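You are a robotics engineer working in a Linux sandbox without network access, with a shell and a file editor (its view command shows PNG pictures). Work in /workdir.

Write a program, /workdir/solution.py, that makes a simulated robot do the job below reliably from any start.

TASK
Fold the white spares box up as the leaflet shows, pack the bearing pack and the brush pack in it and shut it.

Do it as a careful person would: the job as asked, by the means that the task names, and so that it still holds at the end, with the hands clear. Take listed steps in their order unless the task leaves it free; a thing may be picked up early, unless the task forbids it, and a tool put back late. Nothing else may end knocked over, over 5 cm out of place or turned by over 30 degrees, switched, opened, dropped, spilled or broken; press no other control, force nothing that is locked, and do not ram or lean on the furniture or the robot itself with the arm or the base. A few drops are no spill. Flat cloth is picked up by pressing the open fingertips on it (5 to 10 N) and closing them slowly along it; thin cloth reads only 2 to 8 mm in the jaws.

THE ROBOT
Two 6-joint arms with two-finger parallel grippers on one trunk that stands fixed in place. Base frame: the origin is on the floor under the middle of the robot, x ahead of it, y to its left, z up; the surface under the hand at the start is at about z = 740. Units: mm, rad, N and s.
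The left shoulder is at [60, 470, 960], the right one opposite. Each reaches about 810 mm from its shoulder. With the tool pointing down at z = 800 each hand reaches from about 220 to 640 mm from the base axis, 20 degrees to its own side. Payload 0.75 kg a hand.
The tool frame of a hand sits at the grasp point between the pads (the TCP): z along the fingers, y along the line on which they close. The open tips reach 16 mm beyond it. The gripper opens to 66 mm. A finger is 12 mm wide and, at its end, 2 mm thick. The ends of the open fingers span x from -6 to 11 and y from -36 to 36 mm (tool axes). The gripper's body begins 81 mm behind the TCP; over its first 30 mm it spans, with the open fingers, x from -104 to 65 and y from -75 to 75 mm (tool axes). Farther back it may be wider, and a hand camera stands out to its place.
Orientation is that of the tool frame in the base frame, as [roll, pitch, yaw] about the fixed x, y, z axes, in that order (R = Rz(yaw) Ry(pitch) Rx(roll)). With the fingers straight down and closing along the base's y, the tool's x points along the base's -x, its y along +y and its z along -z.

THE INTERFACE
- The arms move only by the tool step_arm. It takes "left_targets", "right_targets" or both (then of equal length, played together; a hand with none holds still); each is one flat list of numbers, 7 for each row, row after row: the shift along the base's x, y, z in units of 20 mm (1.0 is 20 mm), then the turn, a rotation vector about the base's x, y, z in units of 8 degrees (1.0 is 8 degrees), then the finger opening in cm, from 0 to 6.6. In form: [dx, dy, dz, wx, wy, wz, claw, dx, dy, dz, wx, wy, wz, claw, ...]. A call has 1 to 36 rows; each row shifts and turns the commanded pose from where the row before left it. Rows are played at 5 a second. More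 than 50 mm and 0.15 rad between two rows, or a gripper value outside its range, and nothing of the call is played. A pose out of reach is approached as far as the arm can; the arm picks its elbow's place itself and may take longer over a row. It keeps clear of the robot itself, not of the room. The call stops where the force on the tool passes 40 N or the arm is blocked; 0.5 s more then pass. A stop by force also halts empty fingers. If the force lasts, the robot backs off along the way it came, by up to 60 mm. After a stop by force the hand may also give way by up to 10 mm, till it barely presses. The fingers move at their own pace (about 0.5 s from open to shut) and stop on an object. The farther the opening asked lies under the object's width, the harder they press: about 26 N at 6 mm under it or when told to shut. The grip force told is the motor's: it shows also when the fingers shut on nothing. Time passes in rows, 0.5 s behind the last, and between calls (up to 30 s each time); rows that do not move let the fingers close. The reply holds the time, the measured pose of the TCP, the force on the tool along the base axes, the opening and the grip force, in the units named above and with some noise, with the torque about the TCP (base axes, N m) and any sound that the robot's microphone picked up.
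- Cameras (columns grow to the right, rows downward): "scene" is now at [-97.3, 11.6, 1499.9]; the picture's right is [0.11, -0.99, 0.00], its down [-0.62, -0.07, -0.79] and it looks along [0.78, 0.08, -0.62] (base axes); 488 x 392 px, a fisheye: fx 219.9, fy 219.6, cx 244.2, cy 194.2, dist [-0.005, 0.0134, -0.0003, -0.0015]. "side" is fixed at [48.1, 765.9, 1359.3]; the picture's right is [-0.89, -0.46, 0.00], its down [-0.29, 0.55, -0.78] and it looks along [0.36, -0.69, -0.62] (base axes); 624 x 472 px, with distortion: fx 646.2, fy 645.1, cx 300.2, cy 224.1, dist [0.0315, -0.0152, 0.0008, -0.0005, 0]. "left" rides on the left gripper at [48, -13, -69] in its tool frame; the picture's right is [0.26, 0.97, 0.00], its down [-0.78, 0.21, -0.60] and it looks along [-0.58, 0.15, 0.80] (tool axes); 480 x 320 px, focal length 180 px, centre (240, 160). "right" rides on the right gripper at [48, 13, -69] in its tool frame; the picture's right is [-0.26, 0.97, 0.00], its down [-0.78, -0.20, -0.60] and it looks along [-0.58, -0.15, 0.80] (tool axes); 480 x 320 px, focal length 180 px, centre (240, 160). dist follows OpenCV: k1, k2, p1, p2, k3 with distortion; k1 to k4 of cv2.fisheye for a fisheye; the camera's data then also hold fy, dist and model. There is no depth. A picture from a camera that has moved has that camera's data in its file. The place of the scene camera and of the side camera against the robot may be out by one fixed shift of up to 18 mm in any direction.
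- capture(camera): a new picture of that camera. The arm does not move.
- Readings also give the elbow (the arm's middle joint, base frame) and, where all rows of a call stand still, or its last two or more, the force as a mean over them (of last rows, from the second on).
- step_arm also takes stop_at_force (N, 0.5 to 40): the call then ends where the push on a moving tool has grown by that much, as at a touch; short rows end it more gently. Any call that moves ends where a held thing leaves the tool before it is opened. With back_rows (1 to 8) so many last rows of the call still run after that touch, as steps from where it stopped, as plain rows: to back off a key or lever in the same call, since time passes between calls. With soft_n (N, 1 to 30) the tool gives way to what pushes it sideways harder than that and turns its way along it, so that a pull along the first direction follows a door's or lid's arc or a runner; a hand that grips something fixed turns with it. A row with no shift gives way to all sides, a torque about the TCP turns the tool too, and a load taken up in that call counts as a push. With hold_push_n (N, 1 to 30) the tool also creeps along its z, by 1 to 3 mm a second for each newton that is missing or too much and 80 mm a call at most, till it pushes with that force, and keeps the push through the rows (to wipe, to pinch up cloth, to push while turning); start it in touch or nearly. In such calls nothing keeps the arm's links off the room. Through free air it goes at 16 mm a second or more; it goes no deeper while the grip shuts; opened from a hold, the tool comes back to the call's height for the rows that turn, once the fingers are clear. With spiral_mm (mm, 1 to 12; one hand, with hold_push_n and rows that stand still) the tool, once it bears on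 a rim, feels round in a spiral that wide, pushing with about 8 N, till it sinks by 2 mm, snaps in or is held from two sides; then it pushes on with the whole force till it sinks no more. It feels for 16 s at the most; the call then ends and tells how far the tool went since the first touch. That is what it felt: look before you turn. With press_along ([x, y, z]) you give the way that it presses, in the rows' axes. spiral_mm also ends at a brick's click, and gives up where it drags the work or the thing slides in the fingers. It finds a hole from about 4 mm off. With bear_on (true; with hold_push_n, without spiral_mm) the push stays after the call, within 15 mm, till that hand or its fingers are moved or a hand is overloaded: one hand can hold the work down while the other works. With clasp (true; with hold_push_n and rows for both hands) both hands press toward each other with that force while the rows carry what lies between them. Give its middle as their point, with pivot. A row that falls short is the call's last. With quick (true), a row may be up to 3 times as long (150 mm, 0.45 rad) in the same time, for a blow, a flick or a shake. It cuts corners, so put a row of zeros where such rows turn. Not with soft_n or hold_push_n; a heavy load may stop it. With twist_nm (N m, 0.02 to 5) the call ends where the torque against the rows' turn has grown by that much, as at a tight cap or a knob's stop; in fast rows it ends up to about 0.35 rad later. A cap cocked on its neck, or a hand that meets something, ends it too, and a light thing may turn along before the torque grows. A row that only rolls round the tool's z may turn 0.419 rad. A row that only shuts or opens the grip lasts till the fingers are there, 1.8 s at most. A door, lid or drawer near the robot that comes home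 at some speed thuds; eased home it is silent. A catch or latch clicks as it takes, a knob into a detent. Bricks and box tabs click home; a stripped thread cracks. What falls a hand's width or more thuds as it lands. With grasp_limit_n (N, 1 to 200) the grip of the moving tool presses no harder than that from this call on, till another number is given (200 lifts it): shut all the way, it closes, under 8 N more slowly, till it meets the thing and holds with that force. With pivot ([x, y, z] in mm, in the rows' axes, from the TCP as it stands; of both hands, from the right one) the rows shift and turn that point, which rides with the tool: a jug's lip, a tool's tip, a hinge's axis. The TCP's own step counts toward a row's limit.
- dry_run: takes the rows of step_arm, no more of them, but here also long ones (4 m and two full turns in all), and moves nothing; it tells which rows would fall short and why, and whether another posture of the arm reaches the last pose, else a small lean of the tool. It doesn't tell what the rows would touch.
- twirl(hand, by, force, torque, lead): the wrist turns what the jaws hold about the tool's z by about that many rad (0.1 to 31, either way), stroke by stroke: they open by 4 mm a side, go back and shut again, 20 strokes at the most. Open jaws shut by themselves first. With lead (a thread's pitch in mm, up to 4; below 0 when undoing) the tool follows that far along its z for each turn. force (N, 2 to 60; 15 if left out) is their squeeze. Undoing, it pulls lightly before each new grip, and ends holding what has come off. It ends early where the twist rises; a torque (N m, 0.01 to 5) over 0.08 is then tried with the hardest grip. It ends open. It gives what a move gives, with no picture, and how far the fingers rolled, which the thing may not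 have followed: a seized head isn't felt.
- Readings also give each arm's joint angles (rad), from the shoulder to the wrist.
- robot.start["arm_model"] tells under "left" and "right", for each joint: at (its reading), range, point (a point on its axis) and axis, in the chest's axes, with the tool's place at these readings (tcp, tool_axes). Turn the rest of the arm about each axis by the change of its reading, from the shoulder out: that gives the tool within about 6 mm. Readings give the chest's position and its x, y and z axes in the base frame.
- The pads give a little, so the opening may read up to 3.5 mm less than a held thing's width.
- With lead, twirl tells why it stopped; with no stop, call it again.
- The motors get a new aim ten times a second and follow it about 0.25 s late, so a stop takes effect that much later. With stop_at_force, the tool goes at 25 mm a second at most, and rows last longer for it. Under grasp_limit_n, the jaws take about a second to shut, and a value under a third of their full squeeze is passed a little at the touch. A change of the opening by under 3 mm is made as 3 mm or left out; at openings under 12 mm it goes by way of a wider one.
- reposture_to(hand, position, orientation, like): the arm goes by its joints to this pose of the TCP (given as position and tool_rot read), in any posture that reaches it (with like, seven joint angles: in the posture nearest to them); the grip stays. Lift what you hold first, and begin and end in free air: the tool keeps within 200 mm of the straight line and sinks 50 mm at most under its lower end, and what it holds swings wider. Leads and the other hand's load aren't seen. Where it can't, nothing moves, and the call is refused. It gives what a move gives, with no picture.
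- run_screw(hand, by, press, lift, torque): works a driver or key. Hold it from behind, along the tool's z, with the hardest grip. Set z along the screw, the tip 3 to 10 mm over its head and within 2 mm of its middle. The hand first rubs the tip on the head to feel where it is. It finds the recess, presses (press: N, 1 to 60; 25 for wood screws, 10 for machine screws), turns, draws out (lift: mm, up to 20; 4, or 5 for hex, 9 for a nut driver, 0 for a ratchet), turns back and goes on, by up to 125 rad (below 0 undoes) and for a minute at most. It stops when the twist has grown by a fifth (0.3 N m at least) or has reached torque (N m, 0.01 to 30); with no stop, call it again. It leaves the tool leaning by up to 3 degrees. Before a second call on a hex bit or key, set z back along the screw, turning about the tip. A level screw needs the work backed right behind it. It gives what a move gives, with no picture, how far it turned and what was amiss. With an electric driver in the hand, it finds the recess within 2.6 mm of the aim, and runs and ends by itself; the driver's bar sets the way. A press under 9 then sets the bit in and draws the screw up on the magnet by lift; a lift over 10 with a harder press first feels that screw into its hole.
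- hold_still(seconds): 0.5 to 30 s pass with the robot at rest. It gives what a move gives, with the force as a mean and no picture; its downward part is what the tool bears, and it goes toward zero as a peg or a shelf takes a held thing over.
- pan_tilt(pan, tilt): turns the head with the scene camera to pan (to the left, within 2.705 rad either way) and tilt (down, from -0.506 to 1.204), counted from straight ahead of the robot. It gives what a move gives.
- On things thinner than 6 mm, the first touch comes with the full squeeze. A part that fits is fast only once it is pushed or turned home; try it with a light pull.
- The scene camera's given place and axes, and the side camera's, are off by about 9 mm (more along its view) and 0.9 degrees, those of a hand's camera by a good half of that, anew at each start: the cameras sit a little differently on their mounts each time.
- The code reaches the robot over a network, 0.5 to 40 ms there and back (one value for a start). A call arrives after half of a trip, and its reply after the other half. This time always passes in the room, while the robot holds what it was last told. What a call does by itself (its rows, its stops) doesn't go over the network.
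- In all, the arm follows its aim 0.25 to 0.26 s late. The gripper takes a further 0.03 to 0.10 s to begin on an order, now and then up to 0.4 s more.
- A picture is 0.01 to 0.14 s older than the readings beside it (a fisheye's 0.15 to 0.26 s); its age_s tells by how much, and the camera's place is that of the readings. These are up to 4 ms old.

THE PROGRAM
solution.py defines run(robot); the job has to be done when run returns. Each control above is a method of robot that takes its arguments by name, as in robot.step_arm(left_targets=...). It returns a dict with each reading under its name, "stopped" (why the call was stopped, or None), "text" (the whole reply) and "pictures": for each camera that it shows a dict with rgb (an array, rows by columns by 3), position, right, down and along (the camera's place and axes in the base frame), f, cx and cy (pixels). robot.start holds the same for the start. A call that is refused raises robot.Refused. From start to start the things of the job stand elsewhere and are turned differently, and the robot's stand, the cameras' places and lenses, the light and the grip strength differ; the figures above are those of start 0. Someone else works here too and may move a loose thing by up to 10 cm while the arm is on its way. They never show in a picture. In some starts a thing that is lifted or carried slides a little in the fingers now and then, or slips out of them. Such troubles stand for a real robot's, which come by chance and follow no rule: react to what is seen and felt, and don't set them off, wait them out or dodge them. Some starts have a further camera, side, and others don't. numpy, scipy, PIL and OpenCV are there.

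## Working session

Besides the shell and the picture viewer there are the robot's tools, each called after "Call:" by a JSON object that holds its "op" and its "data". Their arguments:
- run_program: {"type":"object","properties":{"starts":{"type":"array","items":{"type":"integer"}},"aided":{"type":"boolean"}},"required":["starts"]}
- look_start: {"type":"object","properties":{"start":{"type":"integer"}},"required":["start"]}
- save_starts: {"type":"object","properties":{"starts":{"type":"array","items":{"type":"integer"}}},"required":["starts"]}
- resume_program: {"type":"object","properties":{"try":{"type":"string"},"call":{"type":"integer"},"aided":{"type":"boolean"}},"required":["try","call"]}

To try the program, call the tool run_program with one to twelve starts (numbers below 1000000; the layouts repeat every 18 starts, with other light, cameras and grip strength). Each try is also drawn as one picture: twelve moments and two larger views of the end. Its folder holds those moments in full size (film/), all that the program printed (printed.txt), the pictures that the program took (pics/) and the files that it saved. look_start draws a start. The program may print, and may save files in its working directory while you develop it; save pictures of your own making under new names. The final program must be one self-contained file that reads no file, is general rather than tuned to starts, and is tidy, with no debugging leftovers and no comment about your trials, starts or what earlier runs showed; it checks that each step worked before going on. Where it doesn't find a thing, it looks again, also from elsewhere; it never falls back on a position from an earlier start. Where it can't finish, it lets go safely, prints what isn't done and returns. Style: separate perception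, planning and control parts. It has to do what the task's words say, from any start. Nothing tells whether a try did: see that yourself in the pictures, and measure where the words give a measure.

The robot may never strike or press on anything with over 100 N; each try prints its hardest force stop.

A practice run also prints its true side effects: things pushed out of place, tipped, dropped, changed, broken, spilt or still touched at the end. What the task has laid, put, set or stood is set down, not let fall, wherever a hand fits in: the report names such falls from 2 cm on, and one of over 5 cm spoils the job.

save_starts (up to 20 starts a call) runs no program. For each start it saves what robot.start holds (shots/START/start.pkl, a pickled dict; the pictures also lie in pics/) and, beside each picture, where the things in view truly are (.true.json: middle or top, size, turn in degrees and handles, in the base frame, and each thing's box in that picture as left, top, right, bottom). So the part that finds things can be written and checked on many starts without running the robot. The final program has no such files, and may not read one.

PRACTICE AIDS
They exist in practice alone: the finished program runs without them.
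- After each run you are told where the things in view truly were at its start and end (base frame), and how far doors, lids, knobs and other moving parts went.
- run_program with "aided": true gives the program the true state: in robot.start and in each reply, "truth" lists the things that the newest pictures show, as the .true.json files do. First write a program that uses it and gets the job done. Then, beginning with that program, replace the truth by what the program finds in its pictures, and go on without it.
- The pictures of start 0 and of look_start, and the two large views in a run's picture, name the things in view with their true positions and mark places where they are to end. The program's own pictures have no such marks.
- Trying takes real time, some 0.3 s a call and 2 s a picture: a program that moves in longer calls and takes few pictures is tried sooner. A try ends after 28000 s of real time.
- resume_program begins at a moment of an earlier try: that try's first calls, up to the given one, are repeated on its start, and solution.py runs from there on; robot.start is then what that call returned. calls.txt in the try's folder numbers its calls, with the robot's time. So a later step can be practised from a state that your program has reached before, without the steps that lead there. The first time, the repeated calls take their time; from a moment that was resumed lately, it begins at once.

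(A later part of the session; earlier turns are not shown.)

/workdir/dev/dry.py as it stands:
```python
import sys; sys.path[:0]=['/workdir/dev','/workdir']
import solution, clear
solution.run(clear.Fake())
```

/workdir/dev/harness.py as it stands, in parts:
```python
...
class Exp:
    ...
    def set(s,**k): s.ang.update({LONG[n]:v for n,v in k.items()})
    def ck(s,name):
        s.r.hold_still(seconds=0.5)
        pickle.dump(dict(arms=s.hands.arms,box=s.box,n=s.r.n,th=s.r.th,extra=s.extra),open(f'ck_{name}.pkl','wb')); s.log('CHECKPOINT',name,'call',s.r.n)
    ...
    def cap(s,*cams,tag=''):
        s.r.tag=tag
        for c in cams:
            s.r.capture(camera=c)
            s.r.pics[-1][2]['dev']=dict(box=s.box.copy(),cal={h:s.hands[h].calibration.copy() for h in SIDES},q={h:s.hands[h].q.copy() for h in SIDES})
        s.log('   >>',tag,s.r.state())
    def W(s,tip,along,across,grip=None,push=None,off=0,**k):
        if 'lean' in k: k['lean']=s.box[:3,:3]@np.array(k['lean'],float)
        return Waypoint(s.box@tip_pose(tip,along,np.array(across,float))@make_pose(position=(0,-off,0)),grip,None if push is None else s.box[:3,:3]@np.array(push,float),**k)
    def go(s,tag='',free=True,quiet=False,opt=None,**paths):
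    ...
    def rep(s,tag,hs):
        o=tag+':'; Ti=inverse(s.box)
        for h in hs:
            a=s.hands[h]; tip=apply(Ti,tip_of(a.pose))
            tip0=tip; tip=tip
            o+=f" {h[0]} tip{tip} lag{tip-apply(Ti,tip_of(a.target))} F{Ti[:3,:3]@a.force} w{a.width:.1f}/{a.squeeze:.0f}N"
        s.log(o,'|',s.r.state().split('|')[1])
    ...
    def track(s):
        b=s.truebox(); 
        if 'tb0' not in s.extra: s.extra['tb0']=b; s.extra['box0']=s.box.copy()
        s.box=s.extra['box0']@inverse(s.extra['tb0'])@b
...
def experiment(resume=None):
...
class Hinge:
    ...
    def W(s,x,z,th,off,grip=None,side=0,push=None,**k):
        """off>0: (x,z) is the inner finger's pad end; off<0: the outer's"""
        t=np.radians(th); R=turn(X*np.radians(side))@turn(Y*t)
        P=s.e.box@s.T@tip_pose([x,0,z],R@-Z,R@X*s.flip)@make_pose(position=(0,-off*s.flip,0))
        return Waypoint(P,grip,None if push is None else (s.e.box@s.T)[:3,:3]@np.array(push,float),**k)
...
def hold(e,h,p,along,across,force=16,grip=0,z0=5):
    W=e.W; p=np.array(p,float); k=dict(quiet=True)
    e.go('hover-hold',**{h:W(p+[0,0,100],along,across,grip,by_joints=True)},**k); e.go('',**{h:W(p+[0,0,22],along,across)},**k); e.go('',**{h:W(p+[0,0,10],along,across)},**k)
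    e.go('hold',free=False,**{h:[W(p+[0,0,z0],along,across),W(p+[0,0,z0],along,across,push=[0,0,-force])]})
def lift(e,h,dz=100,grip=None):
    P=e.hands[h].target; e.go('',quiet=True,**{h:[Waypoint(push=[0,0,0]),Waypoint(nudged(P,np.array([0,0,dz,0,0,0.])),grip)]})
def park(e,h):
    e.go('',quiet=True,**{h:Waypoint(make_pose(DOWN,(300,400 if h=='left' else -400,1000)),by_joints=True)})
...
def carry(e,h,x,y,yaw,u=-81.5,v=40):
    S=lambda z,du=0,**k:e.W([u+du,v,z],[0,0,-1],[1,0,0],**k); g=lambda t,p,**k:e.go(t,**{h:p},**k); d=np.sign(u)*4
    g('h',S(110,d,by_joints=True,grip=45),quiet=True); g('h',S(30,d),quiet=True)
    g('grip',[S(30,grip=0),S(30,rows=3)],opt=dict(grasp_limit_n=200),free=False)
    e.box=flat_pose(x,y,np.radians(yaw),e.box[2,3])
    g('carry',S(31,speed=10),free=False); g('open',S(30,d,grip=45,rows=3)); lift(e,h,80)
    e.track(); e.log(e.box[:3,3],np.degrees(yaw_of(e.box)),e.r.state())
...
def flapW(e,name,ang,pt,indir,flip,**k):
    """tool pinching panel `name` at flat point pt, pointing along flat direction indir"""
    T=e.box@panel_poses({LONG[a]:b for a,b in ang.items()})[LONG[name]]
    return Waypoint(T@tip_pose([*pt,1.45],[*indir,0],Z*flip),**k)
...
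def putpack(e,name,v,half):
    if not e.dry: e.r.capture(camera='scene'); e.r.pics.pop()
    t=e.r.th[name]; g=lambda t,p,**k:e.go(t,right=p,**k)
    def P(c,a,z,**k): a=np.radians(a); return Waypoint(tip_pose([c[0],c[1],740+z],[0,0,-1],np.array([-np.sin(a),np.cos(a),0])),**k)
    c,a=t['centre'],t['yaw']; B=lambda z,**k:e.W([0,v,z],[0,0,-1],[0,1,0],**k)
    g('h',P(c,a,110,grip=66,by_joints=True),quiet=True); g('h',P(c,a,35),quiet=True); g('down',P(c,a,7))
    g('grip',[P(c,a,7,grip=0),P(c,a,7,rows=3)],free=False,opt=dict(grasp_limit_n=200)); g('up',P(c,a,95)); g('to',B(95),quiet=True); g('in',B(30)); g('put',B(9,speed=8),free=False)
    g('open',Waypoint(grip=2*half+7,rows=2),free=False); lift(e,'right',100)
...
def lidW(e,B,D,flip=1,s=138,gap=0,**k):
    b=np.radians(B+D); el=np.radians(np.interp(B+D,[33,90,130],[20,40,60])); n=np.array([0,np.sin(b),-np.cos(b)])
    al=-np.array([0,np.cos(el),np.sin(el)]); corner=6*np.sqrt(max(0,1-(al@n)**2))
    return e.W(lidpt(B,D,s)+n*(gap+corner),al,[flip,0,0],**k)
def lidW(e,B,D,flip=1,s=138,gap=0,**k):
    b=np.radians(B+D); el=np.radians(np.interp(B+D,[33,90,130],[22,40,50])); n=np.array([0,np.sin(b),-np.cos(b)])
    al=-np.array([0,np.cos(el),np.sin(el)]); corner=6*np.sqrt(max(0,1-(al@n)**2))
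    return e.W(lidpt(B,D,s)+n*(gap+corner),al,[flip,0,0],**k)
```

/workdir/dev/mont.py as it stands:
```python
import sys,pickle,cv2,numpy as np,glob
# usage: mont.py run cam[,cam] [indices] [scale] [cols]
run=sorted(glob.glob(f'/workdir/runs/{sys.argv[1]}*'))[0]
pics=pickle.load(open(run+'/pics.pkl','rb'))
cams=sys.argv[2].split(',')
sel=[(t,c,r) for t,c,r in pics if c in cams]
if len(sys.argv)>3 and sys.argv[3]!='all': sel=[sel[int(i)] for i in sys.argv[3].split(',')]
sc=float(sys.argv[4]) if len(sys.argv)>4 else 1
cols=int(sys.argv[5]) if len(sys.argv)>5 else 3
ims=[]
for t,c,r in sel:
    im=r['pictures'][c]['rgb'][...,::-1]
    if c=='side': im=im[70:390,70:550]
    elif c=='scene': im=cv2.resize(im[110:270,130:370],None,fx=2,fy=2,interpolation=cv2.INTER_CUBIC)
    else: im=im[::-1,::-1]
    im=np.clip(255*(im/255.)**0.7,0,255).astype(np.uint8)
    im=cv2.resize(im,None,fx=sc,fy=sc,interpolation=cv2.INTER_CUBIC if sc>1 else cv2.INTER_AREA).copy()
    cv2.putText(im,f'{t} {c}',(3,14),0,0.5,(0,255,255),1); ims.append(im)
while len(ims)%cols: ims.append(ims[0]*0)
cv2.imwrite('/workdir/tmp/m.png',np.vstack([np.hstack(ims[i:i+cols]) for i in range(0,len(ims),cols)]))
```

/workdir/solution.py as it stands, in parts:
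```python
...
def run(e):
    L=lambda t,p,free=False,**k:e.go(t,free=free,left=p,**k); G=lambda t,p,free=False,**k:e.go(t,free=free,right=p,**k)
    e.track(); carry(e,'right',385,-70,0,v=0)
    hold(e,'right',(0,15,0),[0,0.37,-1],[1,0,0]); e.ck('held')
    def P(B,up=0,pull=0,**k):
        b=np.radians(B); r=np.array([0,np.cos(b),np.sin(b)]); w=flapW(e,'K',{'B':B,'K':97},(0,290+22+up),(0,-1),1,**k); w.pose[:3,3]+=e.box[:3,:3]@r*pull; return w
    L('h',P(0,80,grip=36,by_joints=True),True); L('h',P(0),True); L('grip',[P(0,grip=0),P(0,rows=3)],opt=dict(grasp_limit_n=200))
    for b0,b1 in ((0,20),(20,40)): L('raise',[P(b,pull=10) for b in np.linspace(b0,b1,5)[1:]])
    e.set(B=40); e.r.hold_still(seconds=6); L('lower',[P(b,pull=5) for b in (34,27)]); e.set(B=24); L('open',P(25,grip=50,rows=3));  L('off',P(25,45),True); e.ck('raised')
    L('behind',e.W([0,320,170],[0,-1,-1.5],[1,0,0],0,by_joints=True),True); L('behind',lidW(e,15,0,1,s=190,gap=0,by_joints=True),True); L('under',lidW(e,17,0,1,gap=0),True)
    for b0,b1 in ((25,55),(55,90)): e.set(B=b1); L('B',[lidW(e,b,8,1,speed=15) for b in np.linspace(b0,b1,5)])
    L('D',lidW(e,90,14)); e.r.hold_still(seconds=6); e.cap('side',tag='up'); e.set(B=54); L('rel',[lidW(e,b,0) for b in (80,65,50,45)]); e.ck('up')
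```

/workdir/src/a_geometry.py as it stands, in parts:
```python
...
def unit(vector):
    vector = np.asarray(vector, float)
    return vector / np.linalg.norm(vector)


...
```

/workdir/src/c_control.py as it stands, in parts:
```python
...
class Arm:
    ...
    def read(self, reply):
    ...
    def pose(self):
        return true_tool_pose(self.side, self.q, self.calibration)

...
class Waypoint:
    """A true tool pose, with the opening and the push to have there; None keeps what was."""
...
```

Call:
{"op": "resume_program", "data": {"try": "runs/030_start7", "call": 329, "aided": true}}

```text
start 7: the program ran to its end; ended at 731 s after 31 calls; force stops 0; side effects: spares box is still touched; picture: runs/034_start7/film.png
truly, at the start (base frame, mm): white spares box middle [476.0, 82.0, 741.0], turned 12.0 degrees; bearing pack middle [326.0, -228.0, 748.0], turned 3.0 degrees; white spares box inside top [475.0, 83.0, 743.0], turned 12.0 degrees; brush pack middle [459.0, -205.0, 748.0], turned 6.0 degrees; white spares box left front ear middle [392.0, -46.0, 741.0], turned to -0.0 degrees (shut 90.0, open 0.0); white spares box left back ear middle [346.0, 164.0, 741.0], turned to 0.0 degrees (shut 90.0, open 0.0); white spares box inner wall middle [512.0, -85.0, 741.0], turned to -0.0 degrees (shut 90.0, open 0.0); white spares box left side middle [369.0, 59.0, 741.0], turned to -0.0 degrees (shut 90.0, open 0.0); white spares box wall top middle [506.0, -55.0, 741.0], turned to -0.0 degrees (shut 90.0, open 0.0); white spares box front wall middle [499.0, -25.0, 741.0], turned to -0.0 degrees (shut 90.0, open 0.0); white spares box left lid wing middle [334.0, 273.0, 741.0], turned to 0.0 degrees (shut 90.0, open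 0.0); white spares box back wall middle [453.0, 189.0, 741.0], turned to -0.0 degrees (shut 90.0, open 0.0); white spares box lid middle [430.0, 290.0, 741.0], turned to 0.0 degrees (shut 90.0, open 0.0); white spares box right front ear middle [605.0, 0.0, 741.0], turned to -0.0 degrees (shut 90.0, open 0.0); white spares box right back ear middle [559.0, 210.0, 741.0], turned to 0.0 degrees (shut 90.0, open 0.0); white spares box right side middle [582.0, 105.0, 741.0], turned to -0.0 degrees (shut 90.0, open 0.0)
truly, at the end (base frame, mm): white spares box middle [383.0, -67.0, 741.0], turned 1.0 degrees; bearing pack middle [311.0, -375.0, 748.0], turned 0.0 degrees; white spares box inside top [383.0, -65.0, 743.0], turned 1.0 degrees; brush pack middle [452.0, -373.0, 748.0], turned 0.0 degrees; white spares box left side middle [301.0, -67.0, 769.0], turned to 88.8 degrees (shut 90.0, open 0.0); white spares box inner wall middle [384.0, -141.0, 770.0], turned to 95.9 degrees (shut 90.0, open 0.0); white spares box right side middle [465.0, -66.0, 769.0], turned to 88.9 degrees (shut 90.0, open 0.0); white spares box lid flap middle [381.0, 208.0, 803.0], turned to 99.5 degrees (shut 90.0, open 0.0); white spares box front wall middle [384.0, -149.0, 769.0], turned to 89.5 degrees (shut 90.0, open 0.0); white spares box right back ear middle [435.0, 12.0, 769.0], turned to 89.0 degrees (shut 90.0, open 0.0); white spares box wall top middle [384.0, -145.0, 797.0], turned to 83.3 degrees (shut 90.0, open 0.0); white spares box left back ear middle [329.0, 18.0, 770.0], turned to 76.5 degrees (shut 90.0, open 0.0); white spares box right front ear middle [437.0, -145.0, 770.0], turned to 89.6 degrees (shut 90.0, open 0.0); white spares box back wall middle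 [382.0, 43.0, 742.0], turned to 1.4 degrees (shut 90.0, open 0.0); white spares box lid middle [381.0, 144.0, 762.0], turned to 13.5 degrees (shut 90.0, open 0.0); white spares box left lid wing middle [306.0, 141.0, 784.0], turned to 94.5 degrees (shut 90.0, open 0.0)
truly, parts that move: white spares box left front ear turns from 90 (shut) to 0 (open) degrees: -0 at the start, -0 to -0 on the way, -0 at the end; white spares box left back ear turns from 90 (shut) to 0 (open) degrees: 0 at the start, 0 to 76.5 on the way, 76.5 at the end; white spares box inner wall turns from 90 (shut) to 0 (open) degrees: -0 at the start, -0 to 95.9 on the way, 95.9 at the end; white spares box left side turns from 90 (shut) to 0 (open) degrees: -0 at the start, -0 to 89.5 on the way, 88.8 at the end; white spares box wall top turns from 90 (shut) to 0 (open) degrees: -0 at the start, -0 to 86.4 on the way, 83.3 at the end; white spares box front wall turns from 90 (shut) to 0 (open) degrees: -0 at the start, -0 to 89.5 on the way, 89.5 at the end; white spares box left lid wing turns from 90 (shut) to 0 (open) degrees: 0 at the start, 0 to 94.6 on the way, 94.5 at the end; white spares box back wall turns from 90 (shut) to 0 (open) degrees: -0 at the start, -0.2 to 16.8 on the way, 1.4 at the end
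```

```bash
cd /workdir && cat runs/034_start7/log.txt | sed -E 's/ (LF|RF|L|R|F)=(8[6-9]|9[0-3])//g' | cut -c1-220 | tail -n +5
```

```text
#339 hold: r tip[-1.8 12.1  4.3] lag[-1.8 -2.9 -0.7] F[ -7.8 -10.   25.3] w0.0/25N |  LB=72 I=93 T=86 LW=95 RB=89 K=99 RW=96
#340 CHECKPOINT held call 340
#341 h: l tip[ -0.1 277.8 101.8] lag[-0.1  0.3 -0.9] F[-3.7  4.1  0.7] w36.1/0N |  LB=72 I=93 T=86 LW=95 RB=89 K=99 RW=96
#342 h: l tip[ -1.  288.   24.3] lag[-1.   0.7  1. ] F[ 1.1 -1.3  2.4] w36.1/0N |  LB=72 I=93 T=86 LW=95 RB=89 K=99 RW=96
#343 grip: l tip[ -0.5 288.6  22.8] lag[-0.5  1.2 -0.5] F[ 0.2 -1.  14.1] w2.0/32N |  LB=72 I=93 T=86 LW=95 RB=89 K=99 RW=96
#344 raise: l tip[ -1.9 271.   93. ] lag[-1.9 -5.8 -2.8] F[-3.1  0.9 -1.6] w2.0/33N |  LB=72 I=93 T=86 LW=95 B=11 D=12 RB=89 K=92 RW=96
#345 raise: l tip[ -4.  226.8 148. ] lag[-4.  -6.  -8.8] F[-6.   2.4 -8.6] w2.2/33N |  LB=73 I=95 T=84 LW=95 B=14 D=36 RB=89 K=84 RW=96
#346    CLEAR lower body-K=15
#347 lower: l tip[ -2.2 257.9 113.9] lag[-2.2 -1.5 -2.6] F[ 3.6 -7.  -2.5] w1.7/33N |  LB=76 I=96 T=83 LW=95 B=9 D=25 RB=89 K=91 RW=96
#348 open: l tip[  1.2 257.7 107.7] lag[ 1.2 -1.2 -0.5] F[ 5.1 -6.  -1.5] w50.4/0N |  LB=76 I=96 T=83 LW=95 D=9 RB=89 K=91 RW=96
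#349 off: l tip[  0.1 234.9 146.3] lag[ 0.1 -0.  -0.1] F[-5.7  5.8 -0.3] w50.4/0N |  LB=76 I=96 T=83 LW=95 D=9 RB=89 K=91 RW=96
#350 CHECKPOINT raised call 350
#351 behind: l tip[  1.1 319.2 170.7] lag[ 1.1 -0.8  0.7] F[ 6.4 -1.2 -1. ] w0.0/26N |  LB=76 I=96 T=83 LW=94 D=9 RB=89 K=91 RW=96
#352 behind: l tip[ -1.  319.7  57.8] lag[-1.  -0.3  0.1] F[ 2.4 -0.1  1.4] w0.0/26N |  LB=76 I=96 T=83 LW=94 D=9 RB=89 K=91 RW=96
#353 under: l tip[  2.2 271.   50.9] lag[2.2 2.7 0.1] F[-3.   4.4  3.5] w0.0/26N |  LB=76 I=96 T=83 LW=94 D=10 RB=89 K=141 RW=96
#354 B: l tip[ -0.6 180.7 166.4] lag[-0.6 -0.9  0. ] F[-0.8 -0.4 -3.7] w0.0/26N |  LB=76 I=96 T=83 LW=94 B=1 D=14 RB=89 K=100 RW=96
#355 B: l tip[  0.1  67.  192.7] lag[ 0.1 -0.2 -0.9] F[-4.1  4.3  0. ] w0.0/26N |  LB=76 I=96 T=83 LW=94 B=1 D=14 RB=89 K=100 RW=96
#356 D: l tip[ -0.9  51.9 191. ] lag[-0.9 -0.5 -0.3] F[-4.4  4.7  0. ] w0.0/25N |  LB=76 I=96 T=83 LW=94 B=1 D=14 RB=89 K=100 RW=96
#358    >> up box [383.0, -67.0, 741.0] yaw 1.0 tilt 0 | LB=76 I=96 T=83 LW=94 B=1 D=14 RB=89 K=100 RW=96
#359 rel: l tip[ -2.1 219.8 131.3] lag[-2.1 -3.3 -1.5] F[ 1.2 -0.4  1.2] w0.0/26N |  LB=76 I=96 T=83 LW=94 B=1 D=14 RB=89 K=100 RW=96
#360 CHECKPOINT up call 360
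```

```bash
cd /workdir && cat >> dev/harness.py <<'EOF'
def ear2(e,h,su,sv,a0,top=158,flip=1,S=89,r=40):
    sn='L' if su<0 else 'R'; n=sn+('F' if sv<0 else 'B'); g=lambda t,p,**k:e.go(t,**{h:p},**k)
    P=lambda a,up=0,**k:flapW(e,n,{sn:S,n:a},(su*(115+up),sv*(78.3+r)),(-su,0),flip,**k)
    g('h',P(a0,80,grip=30,by_joints=True),quiet=True); g('h',P(a0),quiet=True)
    g('grip',[P(a0,grip=0),P(a0,rows=3)],free=False,opt=dict(grasp_limit_n=200))
    g(f'turn',[P(a) for a in np.linspace(a0,top,12)[1:]],free=False)
    e.r.hold_still(seconds=8)
    g('back',[P(a) for a in np.linspace(top,97,8)[1:]],free=False)
    g('open',P(97,grip=24,rows=3),free=False); g('up',P(97,70)); e.set(**{n:95})
EOF
python3 - <<'EOF'
s=open('/workdir/solution.py').read()
s=s.replace("    hold(e,'right',(0,15,0)","    hold(e,'right',(25,-50,0),[0,0.3,-1],[1,0,0]); ear2(e,'left',-1,1,72,flip=-1); park(e,'left'); lift(e,'right'); e.track(); e.ck('earfix')\n    hold(e,'right',(0,15,0)").replace('pull=10','pull=4').replace('pull=5','pull=2')
open('/workdir/solution.py','w').write(s)
EOF
python3 dev/dry.py
```

```text
[385.  -70.  739.5] 0.0 box [392.0, -130.0, 742.0] yaw 2.0 tilt 0 | LF=90 LB=72 I=93 L=90 T=86 F=90 LW=95 RF=90 RB=89 R=89 K=99 RW=96
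   CLEAR turn hands=1
   CLEAR back hands=2
   CLEAR lower body-K=16
   CLEAR rel body-K=12
```

```bash
cd /workdir && sed -i "s/hold(e,'right',(25,-50,0),\[0,0.3,-1\],\[1,0,0\]); ear2(e,'left',-1,1,72,flip=-1); park(e,'left'); lift(e,'right');/clamp(e,'right',81.5,-35,-20,flip=-1); ear2(e,'left',-1,1,72,flip=-1); park(e,'left'); unclamp(e,'right');/" solution.py; python3 dev/dry.py; sed -i "s/-20,flip=-1/-20,flip=1/" solution.py; python3 dev/dry.py
```

```text
[385.  -70.  739.5] 0.0 box [392.0, -130.0, 742.0] yaw 2.0 tilt 0 | LF=90 LB=72 I=93 L=90 T=86 F=90 LW=95 RF=90 RB=89 R=89 K=99 RW=96
   CLEAR turn hands=-12
   CLEAR back hands=-12
   CLEAR open hands=-2
   CLEAR up hands=-1
   CLEAR lower body-K=16
   CLEAR rel body-K=12
[385.  -70.  739.5] 0.0 box [392.0, -130.0, 742.0] yaw 2.0 tilt 0 | LF=90 LB=72 I=93 L=90 T=86 F=90 LW=95 RF=90 RB=89 R=89 K=99 RW=96
   CLEAR turn hands=4
   CLEAR back hands=4
   CLEAR lower body-K=16
   CLEAR rel body-K=12
```

```bash
cd /workdir && sed -i "s/-35,-20,flip=1/-40,-32,flip=1/" solution.py; python3 dev/dry.py
```

```text
[385.  -70.  739.5] 0.0 box [392.0, -130.0, 742.0] yaw 2.0 tilt 0 | LF=90 LB=72 I=93 L=90 T=86 F=90 LW=95 RF=90 RB=89 R=89 K=99 RW=96
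   CLEAR lower body-K=16
   CLEAR rel body-K=12
```

Call:
{"op": "resume_program", "data": {"try": "runs/030_start7", "call": 329, "aided": true}}

```text
start 7: the program ran to its end; ended at 770 s after 48 calls; force stops 0; side effects: spares box is still touched; picture: runs/035_start7/film.png
truly, at the start (base frame, mm): white spares box middle [476.0, 82.0, 741.0], turned 12.0 degrees; bearing pack middle [326.0, -228.0, 748.0], turned 3.0 degrees; white spares box inside top [475.0, 83.0, 743.0], turned 12.0 degrees; brush pack middle [459.0, -205.0, 748.0], turned 6.0 degrees; white spares box left front ear middle [392.0, -46.0, 741.0], turned to -0.0 degrees (shut 90.0, open 0.0); white spares box left back ear middle [346.0, 164.0, 741.0], turned to 0.0 degrees (shut 90.0, open 0.0); white spares box inner wall middle [512.0, -85.0, 741.0], turned to -0.0 degrees (shut 90.0, open 0.0); white spares box left side middle [369.0, 59.0, 741.0], turned to -0.0 degrees (shut 90.0, open 0.0); white spares box wall top middle [506.0, -55.0, 741.0], turned to -0.0 degrees (shut 90.0, open 0.0); white spares box front wall middle [499.0, -25.0, 741.0], turned to -0.0 degrees (shut 90.0, open 0.0); white spares box left lid wing middle [334.0, 273.0, 741.0], turned to 0.0 degrees (shut 90.0, open 0.0); white spares box back wall middle [453.0, 189.0, 741.0], turned to -0.0 degrees (shut 90.0, open 0.0); white spares box lid middle [430.0, 290.0, 741.0], turned to 0.0 degrees (shut 90.0, open 0.0); white spares box right front ear middle [605.0, 0.0, 741.0], turned to -0.0 degrees (shut 90.0, open 0.0); white spares box right back ear middle [559.0, 210.0, 741.0], turned to 0.0 degrees (shut 90.0, open 0.0); white spares box right side middle [582.0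, 105.0, 741.0], turned to -0.0 degrees (shut 90.0, open 0.0)
truly, at the end (base frame, mm): white spares box middle [382.0, -74.0, 741.0], turned -1.0 degrees; bearing pack middle [311.0, -375.0, 748.0], turned 0.0 degrees; white spares box inside top [382.0, -72.0, 743.0], turned -1.0 degrees; brush pack middle [452.0, -373.0, 748.0], turned 0.0 degrees; white spares box left side middle [300.0, -73.0, 769.0], turned to 89.0 degrees (shut 90.0, open 0.0); white spares box right side middle [463.0, -75.0, 769.0], turned to 90.8 degrees (shut 90.0, open 0.0); white spares box inner wall middle [381.0, -148.0, 770.0], turned to 93.0 degrees (shut 90.0, open 0.0); white spares box left back ear middle [330.0, 5.0, 769.0], turned to 91.1 degrees (shut 90.0, open 0.0); white spares box right back ear middle [435.0, 4.0, 768.0], turned to 88.9 degrees (shut 90.0, open 0.0); white spares box lid flap middle [386.0, 205.0, 801.0], turned to 99.4 degrees (shut 90.0, open 0.0); white spares box front wall middle [380.0, -156.0, 769.0], turned to 89.5 degrees (shut 90.0, open 0.0); white spares box wall top middle [381.0, -152.0, 797.0], turned to 86.2 degrees (shut 90.0, open 0.0); white spares box back wall middle [383.0, 35.0, 747.0], turned to 11.0 degrees (shut 90.0, open 0.0); white spares box right front ear middle [432.0, -153.0, 769.0], turned to 89.6 degrees (shut 90.0, open 0.0); white spares box lid middle [385.0, 137.0, 766.0], turned to -0.6 degrees (shut 90.0, open 0.0); white spares box left lid wing middle [309.0, 138.0, 787.0], turned to 94.5 degrees (shut 90.0, open 0.0)
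truly, parts that move: white spares box left front ear turns from 90 (shut) to 0 (open) degrees: -0 at the start, -0 to -0 on the way, -0 at the end; white spares box left back ear turns from 90 (shut) to 0 (open) degrees: 0 at the start, 0 to 152.3 on the way, 91.1 at the end; white spares box inner wall turns from 90 (shut) to 0 (open) degrees: -0 at the start, -0 to 93 on the way, 93 at the end; white spares box left side turns from 90 (shut) to 0 (open) degrees: -0 at the start, -0 to 90.1 on the way, 89 at the end; white spares box wall top turns from 90 (shut) to 0 (open) degrees: -0 at the start, -0 to 86.4 on the way, 86.2 at the end; white spares box front wall turns from 90 (shut) to 0 (open) degrees: -0 at the start, -0 to 89.5 on the way, 89.5 at the end; white spares box left lid wing turns from 90 (shut) to 0 (open) degrees: 0 at the start, 0 to 94.6 on the way, 94.5 at the end; white spares box back wall turns from 90 (shut) to 0 (open) degrees: -0 at the start, -0.2 to 32.2 on the way, 11 at the end
```

```bash
cd /workdir && cat runs/035_start7/log.txt | sed -E 's/ (LF|RF|L|R|F)=(8[6-9]|9[0-3])//g' | cut -c1-220 | tail -n +5
```

```text
#340 press: r tip[ 83.9 -39.4  32.8] lag[2.4 0.6 4.8] F[7.8 3.9 9.7] w1.7/33N |  LB=72 I=93 T=86 LW=95 RB=89 K=99 RW=96
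#343 grip: l tip[-44.   89.2  35.2] lag[ 0.1 -1.4 -0.4] F[ 4.  -5.2 11.3] w1.7/33N |  LB=72 I=93 T=86 LW=94 RB=89 K=99 RW=96
#344 turn: l tip[-63.7  42.8  35.6] lag[3.4 1.6 0.4] F[ 0.2 -0.1  4.5] w2.2/33N |  LB=152 I=93 T=86 LW=94 RB=89 K=99 RW=96
#346 back: l tip[-42.6  74.1  36.2] lag[-0.2  0.6  0.5] F[ 4.9 -8.1 -0.6] w1.7/33N |  LB=96 I=93 T=86 LW=94 RB=89 K=99 RW=96
#347 open: l tip[-41.3  74.8  36.3] lag[1.1 1.4 0.6] F[ 4.8 -5.5 -0.8] w23.8/0N |  LB=91 I=93 T=86 LW=94 RB=89 K=99 RW=96
#348 up: l tip[-42.5  76.5 102.4] lag[ 1.1  3.1 -3.3] F[ 0.5  0.7 -2.5] w23.8/0N |  LB=91 I=93 T=86 LW=94 RB=89 K=99 RW=96
#352 CHECKPOINT earfix call 352
#356 hold: r tip[ 0.3 14.9  4.4] lag[ 0.3 -0.1 -0.6] F[ 0.1 -3.2 21.7] w0.0/26N |  LB=91 I=93 T=86 LW=94 RB=89 K=99 RW=96
#357 CHECKPOINT held call 357
#358 h: l tip[ -0.8 278.4 101. ] lag[-0.8  0.8 -1.7] F[-4.8  3.7  0.4] w35.8/0N |  LB=91 I=93 T=86 LW=94 RB=89 K=99 RW=96
#359 h: l tip[ -0.6 288.7  24.8] lag[-0.6  1.4  1.5] F[ 0.8 -1.6  1.4] w35.8/0N |  LB=91 I=93 T=86 LW=94 RB=89 K=99 RW=96
#360 grip: l tip[  0.  288.5  23.7] lag[0.  1.2 0.4] F[ 0.7 -0.8  5.6] w1.7/33N |  LB=91 I=93 T=86 LW=94 RB=89 K=97 RW=96
#361 raise: l tip[  0.1 268.2  94. ] lag[ 0.1 -3.   0.3] F[-5.6  4.7 -1. ] w1.7/33N |  LB=91 I=93 T=86 LW=94 B=13 D=10 RB=89 K=94 RW=96
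#362 raise: l tip[  0.3 225.9 152.3] lag[ 0.3 -2.3 -0.7] F[-6.1  7.9 -2. ] w1.7/33N |  LB=91 I=93 T=86 LW=94 B=32 D=12 RB=89 K=93 RW=96
#363    CLEAR lower body-K=14
#364 lower: l tip[  0.6 257.1 114.3] lag[ 0.6  0.3 -0.9] F[ 7.8 -7.5 -1.4] w1.7/33N |  LB=91 I=93 T=86 LW=94 B=23 D=5 RB=89 K=96 RW=96
#365 open: l tip[  0.4 258.9 107.1] lag[ 0.4  0.  -1.1] F[ 5.8 -6.3 -1.8] w49.6/0N |  LB=91 I=93 T=86 LW=94 B=8 D=-3 RB=89 K=96 RW=96
#366 off: l tip[  0.7 235.  147.6] lag[ 0.7 -0.   1.3] F[-5.1  6.4  0.7] w49.6/0N |  LB=91 I=93 T=86 LW=94 B=8 D=-3 RB=89 K=96 RW=96
#367 CHECKPOINT raised call 367
#368 behind: l tip[  0.  319.3 168.5] lag[ 0.  -0.7 -1.5] F[ 5.8 -2.4 -1.9] w0.0/24N |  LB=91 I=93 T=86 LW=94 B=8 D=-3 RB=89 K=96 RW=96
#369 behind: l tip[ -1.  318.   58.8] lag[-1.  -2.1  1.1] F[ 2.1 -0.9  2.2] w0.0/25N |  LB=91 I=93 T=86 LW=94 B=8 D=-3 RB=89 K=96 RW=96
#370 under: l tip[  2.2 269.4  50. ] lag[ 2.2  1.2 -0.8] F[-4.1  1.5  2.9] w0.0/25N |  LB=91 I=93 T=86 LW=94 B=7 D=-2 RB=89 K=132 RW=96
#371 B: l tip[ -0.1 182.  166.7] lag[-0.1  0.4  0.3] F[-0.1 -0.3 -2.9] w0.0/25N |  LB=91 I=93 T=86 LW=94 B=11 RB=89 K=99 RW=96
#372 B: l tip[  0.4  66.9 193.7] lag[ 0.4 -0.2 -0. ] F[-4.6  3.9 -0.1] w0.0/25N |  LB=91 I=93 T=86 LW=94 B=11 D=-1 RB=89 K=99 RW=96
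#373 D: l tip[ -0.6  52.1 191.6] lag[-0.6 -0.3  0.2] F[-5.   5.  -0.9] w0.0/25N |  LB=91 I=93 T=86 LW=94 B=11 D=-1 RB=89 K=99 RW=96
#375    >> up box [382.0, -74.0, 741.0] yaw -1.0 tilt 0 | LB=91 I=93 T=86 LW=94 B=11 D=-1 RB=89 K=99 RW=96
#376 rel: l tip[ -3.9 222.8 131.8] lag[-3.9 -0.2 -1. ] F[ 1.  -0.5  1.9] w0.0/24N |  LB=91 I=93 T=86 LW=94 B=11 D=-1 RB=89 K=99 RW=96
#377 CHECKPOINT up call 377
```

```bash
cd /workdir && cat > solution.py <<'EOF'
import sys; sys.path.insert(0,'/workdir/dev')
from harness import *
def E(e,v,z,el,**k): el=np.radians(el); return e.W([0,v,z],-np.array([0,np.cos(el),np.sin(el)]),[1,0,0],**k)
@experiment(('035','earfix'))
def run(e):
    L=lambda t,p,free=False,**k:e.go(t,free=free,left=p,**k); G=lambda t,p,free=False,**k:e.go(t,free=free,right=p,**k)
    carry(e,'right',385,-30,0,v=0)
    hold(e,'right',(0,15,0),[0,0.37,-1],[1,0,0]); e.ck('held')
    def P(B,up=0,pull=0,**k):
        b=np.radians(B); r=np.array([0,np.cos(b),np.sin(b)]); w=flapW(e,'K',{'B':B,'K':97-B/10},(0,290+22+up),(0,-1),1,**k); w.pose[:3,3]+=e.box[:3,:3]@r*pull; return w
    L('h',P(0,80,grip=36,by_joints=True),True); L('h',P(0),True); L('grip',[P(0,grip=0),P(0,rows=3)],opt=dict(grasp_limit_n=200))
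    L('raise',[P(b,pull=3) for b in np.linspace(0,52,10)[1:]])
    e.set(B=50); e.r.hold_still(seconds=8); e.set(B=20); L('lower',[P(b,pull=1) for b in (44,36,28,22)]); L('open',P(20,grip=40,rows=3));  L('off',P(20,40),True); e.ck('raised')
    L('behind',E(e,330,130,60,grip=0,by_joints=True),True); L('behind',E(e,320,20,35),True); L('under',E(e,275,20,33),True)
    L('B',[E(e,268,50,24,speed=12)]+[lidW(e,b,8,1,s=132,speed=15) for b in np.linspace(20,55,5)])
    e.set(B=90); L('B',[lidW(e,b,8,1,s=132,speed=15) for b in np.linspace(62,90,5)])
    L('D',lidW(e,90,14)); e.r.hold_still(seconds=8); e.cap('side',tag='up'); e.set(B=50); L('rel',[lidW(e,b,0) for b in (80,65,50,38)]); lift(e,'right'); e.ck('up')
    putpack(e,'bearing pack',-19,24); putpack(e,'brush pack',37,21); e.cap('side',tag='packed')
    hold(e,'right',(0,25,17),[0,0.6,-1],[1,0,0],force=10); e.ck('packed')
    L('B',[lidW(e,b,8,1,speed=15) for b in np.linspace(40,80,5)]); e.set(B=80)
    al=unit([0,1,-1]); p=np.array([0,-73,57.5+4.2+4]); R=lambda d,**k:e.W(p+d,al,[1,0,0],**k)
    G('off',[Waypoint(push=[0,0,0]),e.W([0,0,70],[0,0.6,-1],[1,0,0]),R([0,0,15])],True); G('h',R([0,0,0]),True); e.set(B=90); L('B',lidW(e,90,10,1,speed=15))
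    for d0,d1 in ((15,40),(45,60),(62,68),(70,74),(76,80)): e.set(D=d1); L('D',[lidW(e,90,d,1,speed=10) for d in np.linspace(d0,d1,3)])
    e.cap('side','right',tag='in'); G('off',[R([0,-50,30])],True)
    L('shut',[lidW(e,90,85,1,speed=6),lidW(e,90,90,1,speed=6,push=[0,0,-8]),Waypoint(rows=3)]); e.r.hold_still(seconds=8); e.rep('held',['left'])
    lift(e,'left',60); e.r.hold_still(seconds=5); e.cap('side','right',tag='end'); e.r.hold_still(seconds=20); e.cap('side',tag='end2')
EOF
python3 dev/dry.py
```

```text
[385.  -30.  739.5] 0.0 box [382.0, -74.0, 742.0] yaw -1.0 tilt 0 | LF=90 LB=91 I=93 L=89 T=86 F=90 LW=94 RF=90 RB=89 R=91 K=99 RW=96
FAILURE the left hand can't reach [385. 151. 930.]
```

```bash
cd /workdir && sed -i "s/(0,290+22+up),(0,-1),1/(-0.4*up,290+22+up),(0.4,-1),1/" solution.py; python3 dev/dry.py
```

```text
[385.  -30.  739.5] 0.0 box [382.0, -74.0, 742.0] yaw -1.0 tilt 0 | LF=90 LB=91 I=93 L=89 T=86 F=90 LW=94 RF=90 RB=89 R=91 K=99 RW=96
   CLEAR behind table=15
   CLEAR under table=11
   CLEAR B table=16
   CLEAR rel body-K=12
   CLEAR D hands=16
held: l tip[  0.  -56.4  61.7] lag[0. 0. 0.] F[ 3.9 -1.7  1.1] w0.0/0N |  LF=90 LB=91 I=93 L=89 T=86 F=90 LW=94 RF=90 RB=89 R=91 K=99 RW=96
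```

Call:
{"op": "resume_program", "data": {"try": "runs/035_start7", "call": 352, "aided": true}}

```text
start 7: the program ran to its end; ended at 883 s after 80 calls; force stops 0; side effects: spares box lid is still touched; picture: runs/036_start7/film.png
truly, at the start (base frame, mm): white spares box middle [476.0, 82.0, 741.0], turned 12.0 degrees; bearing pack middle [326.0, -228.0, 748.0], turned 3.0 degrees; white spares box inside top [475.0, 83.0, 743.0], turned 12.0 degrees; brush pack middle [459.0, -205.0, 748.0], turned 6.0 degrees; white spares box left front ear middle [392.0, -46.0, 741.0], turned to -0.0 degrees (shut 90.0, open 0.0); white spares box left back ear middle [346.0, 164.0, 741.0], turned to 0.0 degrees (shut 90.0, open 0.0); white spares box inner wall middle [512.0, -85.0, 741.0], turned to -0.0 degrees (shut 90.0, open 0.0); white spares box left side middle [369.0, 59.0, 741.0], turned to -0.0 degrees (shut 90.0, open 0.0); white spares box wall top middle [506.0, -55.0, 741.0], turned to -0.0 degrees (shut 90.0, open 0.0); white spares box front wall middle [499.0, -25.0, 741.0], turned to -0.0 degrees (shut 90.0, open 0.0); white spares box left lid wing middle [334.0, 273.0, 741.0], turned to 0.0 degrees (shut 90.0, open 0.0); white spares box back wall middle [453.0, 189.0, 741.0], turned to -0.0 degrees (shut 90.0, open 0.0); white spares box lid middle [430.0, 290.0, 741.0], turned to 0.0 degrees (shut 90.0, open 0.0); white spares box right front ear middle [605.0, 0.0, 741.0], turned to -0.0 degrees (shut 90.0, open 0.0); white spares box right back ear middle [559.0, 210.0, 741.0], turned to 0.0 degrees (shut 90.0, open 0.0); white spares box right side middle [582.0, 105.0, 741.0], turned to -0.0 degrees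 (shut 90.0, open 0.0)
truly, at the end (base frame, mm): white spares box middle [385.0, -49.0, 741.0], turned -1.0 degrees; bearing pack middle [389.0, -70.0, 751.0], turned 0.0 degrees; white spares box lid flap middle [384.0, -105.0, 846.0], turned to 99.2 degrees (shut 90.0, open 0.0); white spares box wall top middle [383.0, -128.0, 797.0], turned to 85.8 degrees (shut 90.0, open 0.0); white spares box lid middle [385.0, -31.0, 832.0], turned to 67.6 degrees (shut 90.0, open 0.0); white spares box front wall middle [383.0, -131.0, 769.0], turned to 89.5 degrees (shut 90.0, open 0.0); white spares box inner wall middle [383.0, -124.0, 770.0], turned to 93.4 degrees (shut 90.0, open 0.0); white spares box left lid wing middle [310.0, -42.0, 815.0], turned to 94.4 degrees (shut 90.0, open 0.0); white spares box right lid wing middle [460.0, -45.0, 815.0], turned to 96.1 degrees (shut 90.0, open 0.0); white spares box left side middle [303.0, -48.0, 769.0], turned to 89.7 degrees (shut 90.0, open 0.0); white spares box right side middle [466.0, -51.0, 769.0], turned to 90.7 degrees (shut 90.0, open 0.0); white spares box back wall middle [387.0, 35.0, 769.0], turned to 84.7 degrees (shut 90.0, open 0.0); leaflet middle [714.0, 136.0, 873.0], turned -83.0 degrees
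truly, parts that move: white spares box left front ear turns from 90 (shut) to 0 (open) degrees: -0 at the start, -0 to -0 on the way, -0 at the end; white spares box left back ear turns from 90 (shut) to 0 (open) degrees: 0 at the start, 0 to 152.3 on the way, 90.9 at the end; white spares box inner wall turns from 90 (shut) to 0 (open) degrees: -0 at the start, -0 to 93.4 on the way, 93.4 at the end; white spares box left side turns from 90 (shut) to 0 (open) degrees: -0 at the start, -0 to 90.1 on the way, 89.7 at the end; white spares box wall top turns from 90 (shut) to 0 (open) degrees: -0 at the start, -0 to 86.4 on the way, 85.8 at the end; white spares box front wall turns from 90 (shut) to 0 (open) degrees: -0 at the start, -0 to 89.5 on the way, 89.5 at the end; white spares box left lid wing turns from 90 (shut) to 0 (open) degrees: 0 at the start, 0 to 94.6 on the way, 94.4 at the end; white spares box back wall turns from 90 (shut) to 0 (open) degrees: -0 at the start, -0.6 to 90.5 on the way, 84.7 at the end
```

```bash
cd /workdir && cat runs/036_start7/log.txt | sed -E 's/ (LF|RF|L|R|F|LB|RB)=(8[6-9]|9[0-3])//g' | cut -c1-220 | tail -n +5 | grep -v -E "(down|grip|up|in|put|open): r"; python3 dev/mont.py 036 side,right all 0.7 3
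```

```text
#362 hold: r tip[ 2.1 14.   4. ] lag[ 2.1 -1.  -1. ] F[-0.8 -2.  20.9] w0.0/25N |  I=93 T=86 LW=94 K=99 RW=96
#363 CHECKPOINT held call 363
#365 h: l tip[-33.6 280.8  99.8] lag[-1.6  3.2 -2.9] F[-0.8  1.   1.1] w35.8/0N |  I=93 T=86 LW=94 K=99 RW=96
#366 h: l tip[  0.3 285.8  24.4] lag[ 0.3 -1.5  1.1] F[-3.8  3.1  2.8] w35.8/0N |  I=93 T=86 LW=94 K=99 RW=96
#367 grip: l tip[  3.3 287.   23.8] lag[ 3.3 -0.4  0.5] F[-4.9  6.1  5.6] w2.0/33N |  I=93 T=86 LW=94 K=98 RW=96
#368 raise: l tip[  2.1 193.8 179.7] lag[ 2.1 -0.2 -1.3] F[-1.4  5.5 -3.1] w1.7/33N |  I=93 T=86 LW=94 B=45 D=10 K=88 RW=96
#369    CLEAR lower body-D=-2 body-K=-10 body-LW=2
#370 lower: l tip[  1.2 265.5 101.6] lag[ 1.2 -0.3  2. ] F[ 1.7 -3.6 -0.9] w1.7/33N |  I=93 T=86 LW=94 B=22 D=1 K=95 RW=96
#371 open: l tip[  1.4 266.9  94.2] lag[ 1.4 -1.2  1.5] F[ 3.6 -4.2 -1.7] w39.5/0N |  I=93 T=86 LW=94 B=17 D=-1 K=95 RW=96
#372 off: l tip[-15.3 250.8 129.1] lag[ 0.7 -0.4  0.1] F[ 0.2 -0.2 -2.9] w39.5/0N |  I=93 T=86 LW=94 B=17 D=-1 K=95 RW=96
#373 CHECKPOINT raised call 373
#374 behind: l tip[  0.6 328.5 132.1] lag[ 0.6 -1.5  2.1] F[ 4.7 -0.9 -2.1] w0.0/26N |  I=93 T=86 LW=94 B=17 D=-1 K=95 RW=96
#374    CLEAR behind table=15
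#375 behind: l tip[  0.3 318.3  20.9] lag[ 0.3 -1.7  0.9] F[-3.9 -0.3  2.4] w0.0/26N |  I=93 T=86 LW=94 B=17 D=-1 K=95 RW=96
#375    CLEAR under table=11
#376 under: l tip[ -0.3 276.4  18.2] lag[-0.3  1.4 -1.8] F[-4.6  0.5  3.4] w0.0/26N |  I=93 T=86 LW=94 B=17 D=-1 K=95 RW=96
#376    CLEAR B table=16
#377 B: l tip[  2.2 178.7 162.2] lag[ 2.2 -0.1  1.2] F[ 0.7  1.4 -3.1] w0.0/26N |  I=93 T=86 LW=94 B=54 D=9 K=95 RW=96
#377    CLEAR B body-D=11 body-K=6
#378 B: l tip[  1.6  69.1 187.5] lag[ 1.6  1.2 -0.3] F[-4.1  4.5  0.4] w0.0/26N |  I=93 T=86 LW=94 B=89 D=9 K=95 RW=96
#379 D: l tip[  2.3  53.7 190.8] lag[ 2.3  1.2 -0.5] F[-4.2  4.7 -0.2] w0.0/26N |  I=93 T=86 LW=94 B=90 D=14 K=95 RW=96
#381    >> up box [382.0, -32.0, 741.0] yaw 0.0 tilt 0 | I=93 T=86 LW=94 B=90 D=15 K=95 RW=96
#382 rel: l tip[  0.3 237.3 114.5] lag[ 0.3 -0.8  0. ] F[ 1.3 -1.2  1.1] w0.0/27N |  I=93 T=86 LW=94 B=41 K=95 RW=96
#384 CHECKPOINT up call 384
#407    >> packed box [381.0, -33.0, 741.0] yaw 0.0 tilt 0 | I=93 T=86 LW=94 B=41 K=95 RW=96
#411 hold: r tip[-0.8 23.9 21.5] lag[-0.8 -1.1 -0.5] F[-7.  -7.6 17.1] w0.0/26N |  I=93 T=86 LW=94 B=41 K=95 RW=96
#412 CHECKPOINT packed call 412
#413 B: l tip[ -0.1 101.6 192.3] lag[-0.1  0.3 -0.9] F[-4.6  3.   0.8] w0.0/26N |  I=93 T=86 LW=94 B=83 D=5 K=95 RW=96
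#414 off: r tip[  1.6 -66.9  84.1] lag[1.6 6.1 3.4] F[ 4.3  2.9 -2.1] w0.0/26N |  I=93 T=86 LW=94 B=83 D=5 K=95 RW=96
#415 h: r tip[ -0.4 -72.5  66. ] lag[-0.4  0.5  0.3] F[0.9 1.4 0.6] w0.0/26N |  I=93 T=86 LW=94 B=83 D=5 K=95 RW=96
#416 B: l tip[ -0.7  62.8 192.1] lag[-0.7  0.6 -1. ] F[-4.5  5.3  0.8] w0.0/26N |  I=93 T=86 LW=94 B=90 D=10 K=95 RW=96
#416    CLEAR D body-D=11 body-K=12
#417 D: l tip[  1.3  -3.6 164.7] lag[1.3 1.6 1. ] F[-3.7  6.8  0.3] w0.0/26N |  I=93 T=86 LW=94 B=90 D=40 K=95 RW=96
#418 D: l tip[  1.5 -35.8 130.4] lag[1.5 0.9 2.9] F[-4.2  6.3  0. ] w0.0/26N |  I=93 T=86 LW=94 B=90 D=60 K=95 RW=96
#419 D: l tip[  3.1 -45.9 122.9] lag[ 3.1 -0.8 11.8] F[-5.2  8.3  5.6] w0.0/26N |  I=93 T=86 LW=94 B=90 D=64 K=100 RW=96
#420 D: l tip[  3.4 -53.  120.3] lag[ 3.4 -3.  22.1] F[-7.  11.8 12.9] w0.0/26N |  I=93 T=86 LW=94 B=90 D=65 K=104 RW=96
#420    CLEAR D hands=16
#421 D: l tip[  2.6 -54.4  91. ] lag[ 2.6 -0.8  6.3] F[-2.7  6.2  2.7] w0.0/26N |  I=93 T=86 LW=94 B=87 D=81 K=126 RW=96
#423    >> in box [385.0, -49.0, 741.0] yaw -1.0 tilt 0 | I=93 T=86 LW=94 B=87 D=82 K=126 RW=96
#424 off: r tip[   0.6 -121.4   96.5] lag[0.6 1.6 0.8] F[ 4.1  2.3 -2.9] w0.0/26N |  I=93 T=86 LW=94 B=88 D=81 K=100 RW=96
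#425 shut: l tip[  0.8 -56.4  60.3] lag[ 0.8 -0.  -1.4] F[-3.8  7.5 11.4] w0.0/26N |  I=93 T=86 LW=94 B=89 D=94 K=104 RW=96
#426 held: l tip[  0.8 -56.4  60.3] lag[ 0.8 -0.  -1.4] F[-3.8  7.5 11.4] w0.0/26N |  I=93 T=86 LW=94 B=90 D=93 K=104 RW=96
#430    >> end box [385.0, -49.0, 741.0] yaw -1.0 tilt 0 | I=93 T=86 LW=94 B=85 D=70 K=99 RW=96
#432    >> end2 box [385.0, -49.0, 741.0] yaw -1.0 tilt 0 | I=93 T=86 LW=94 B=85 D=68 K=99 RW=96
```

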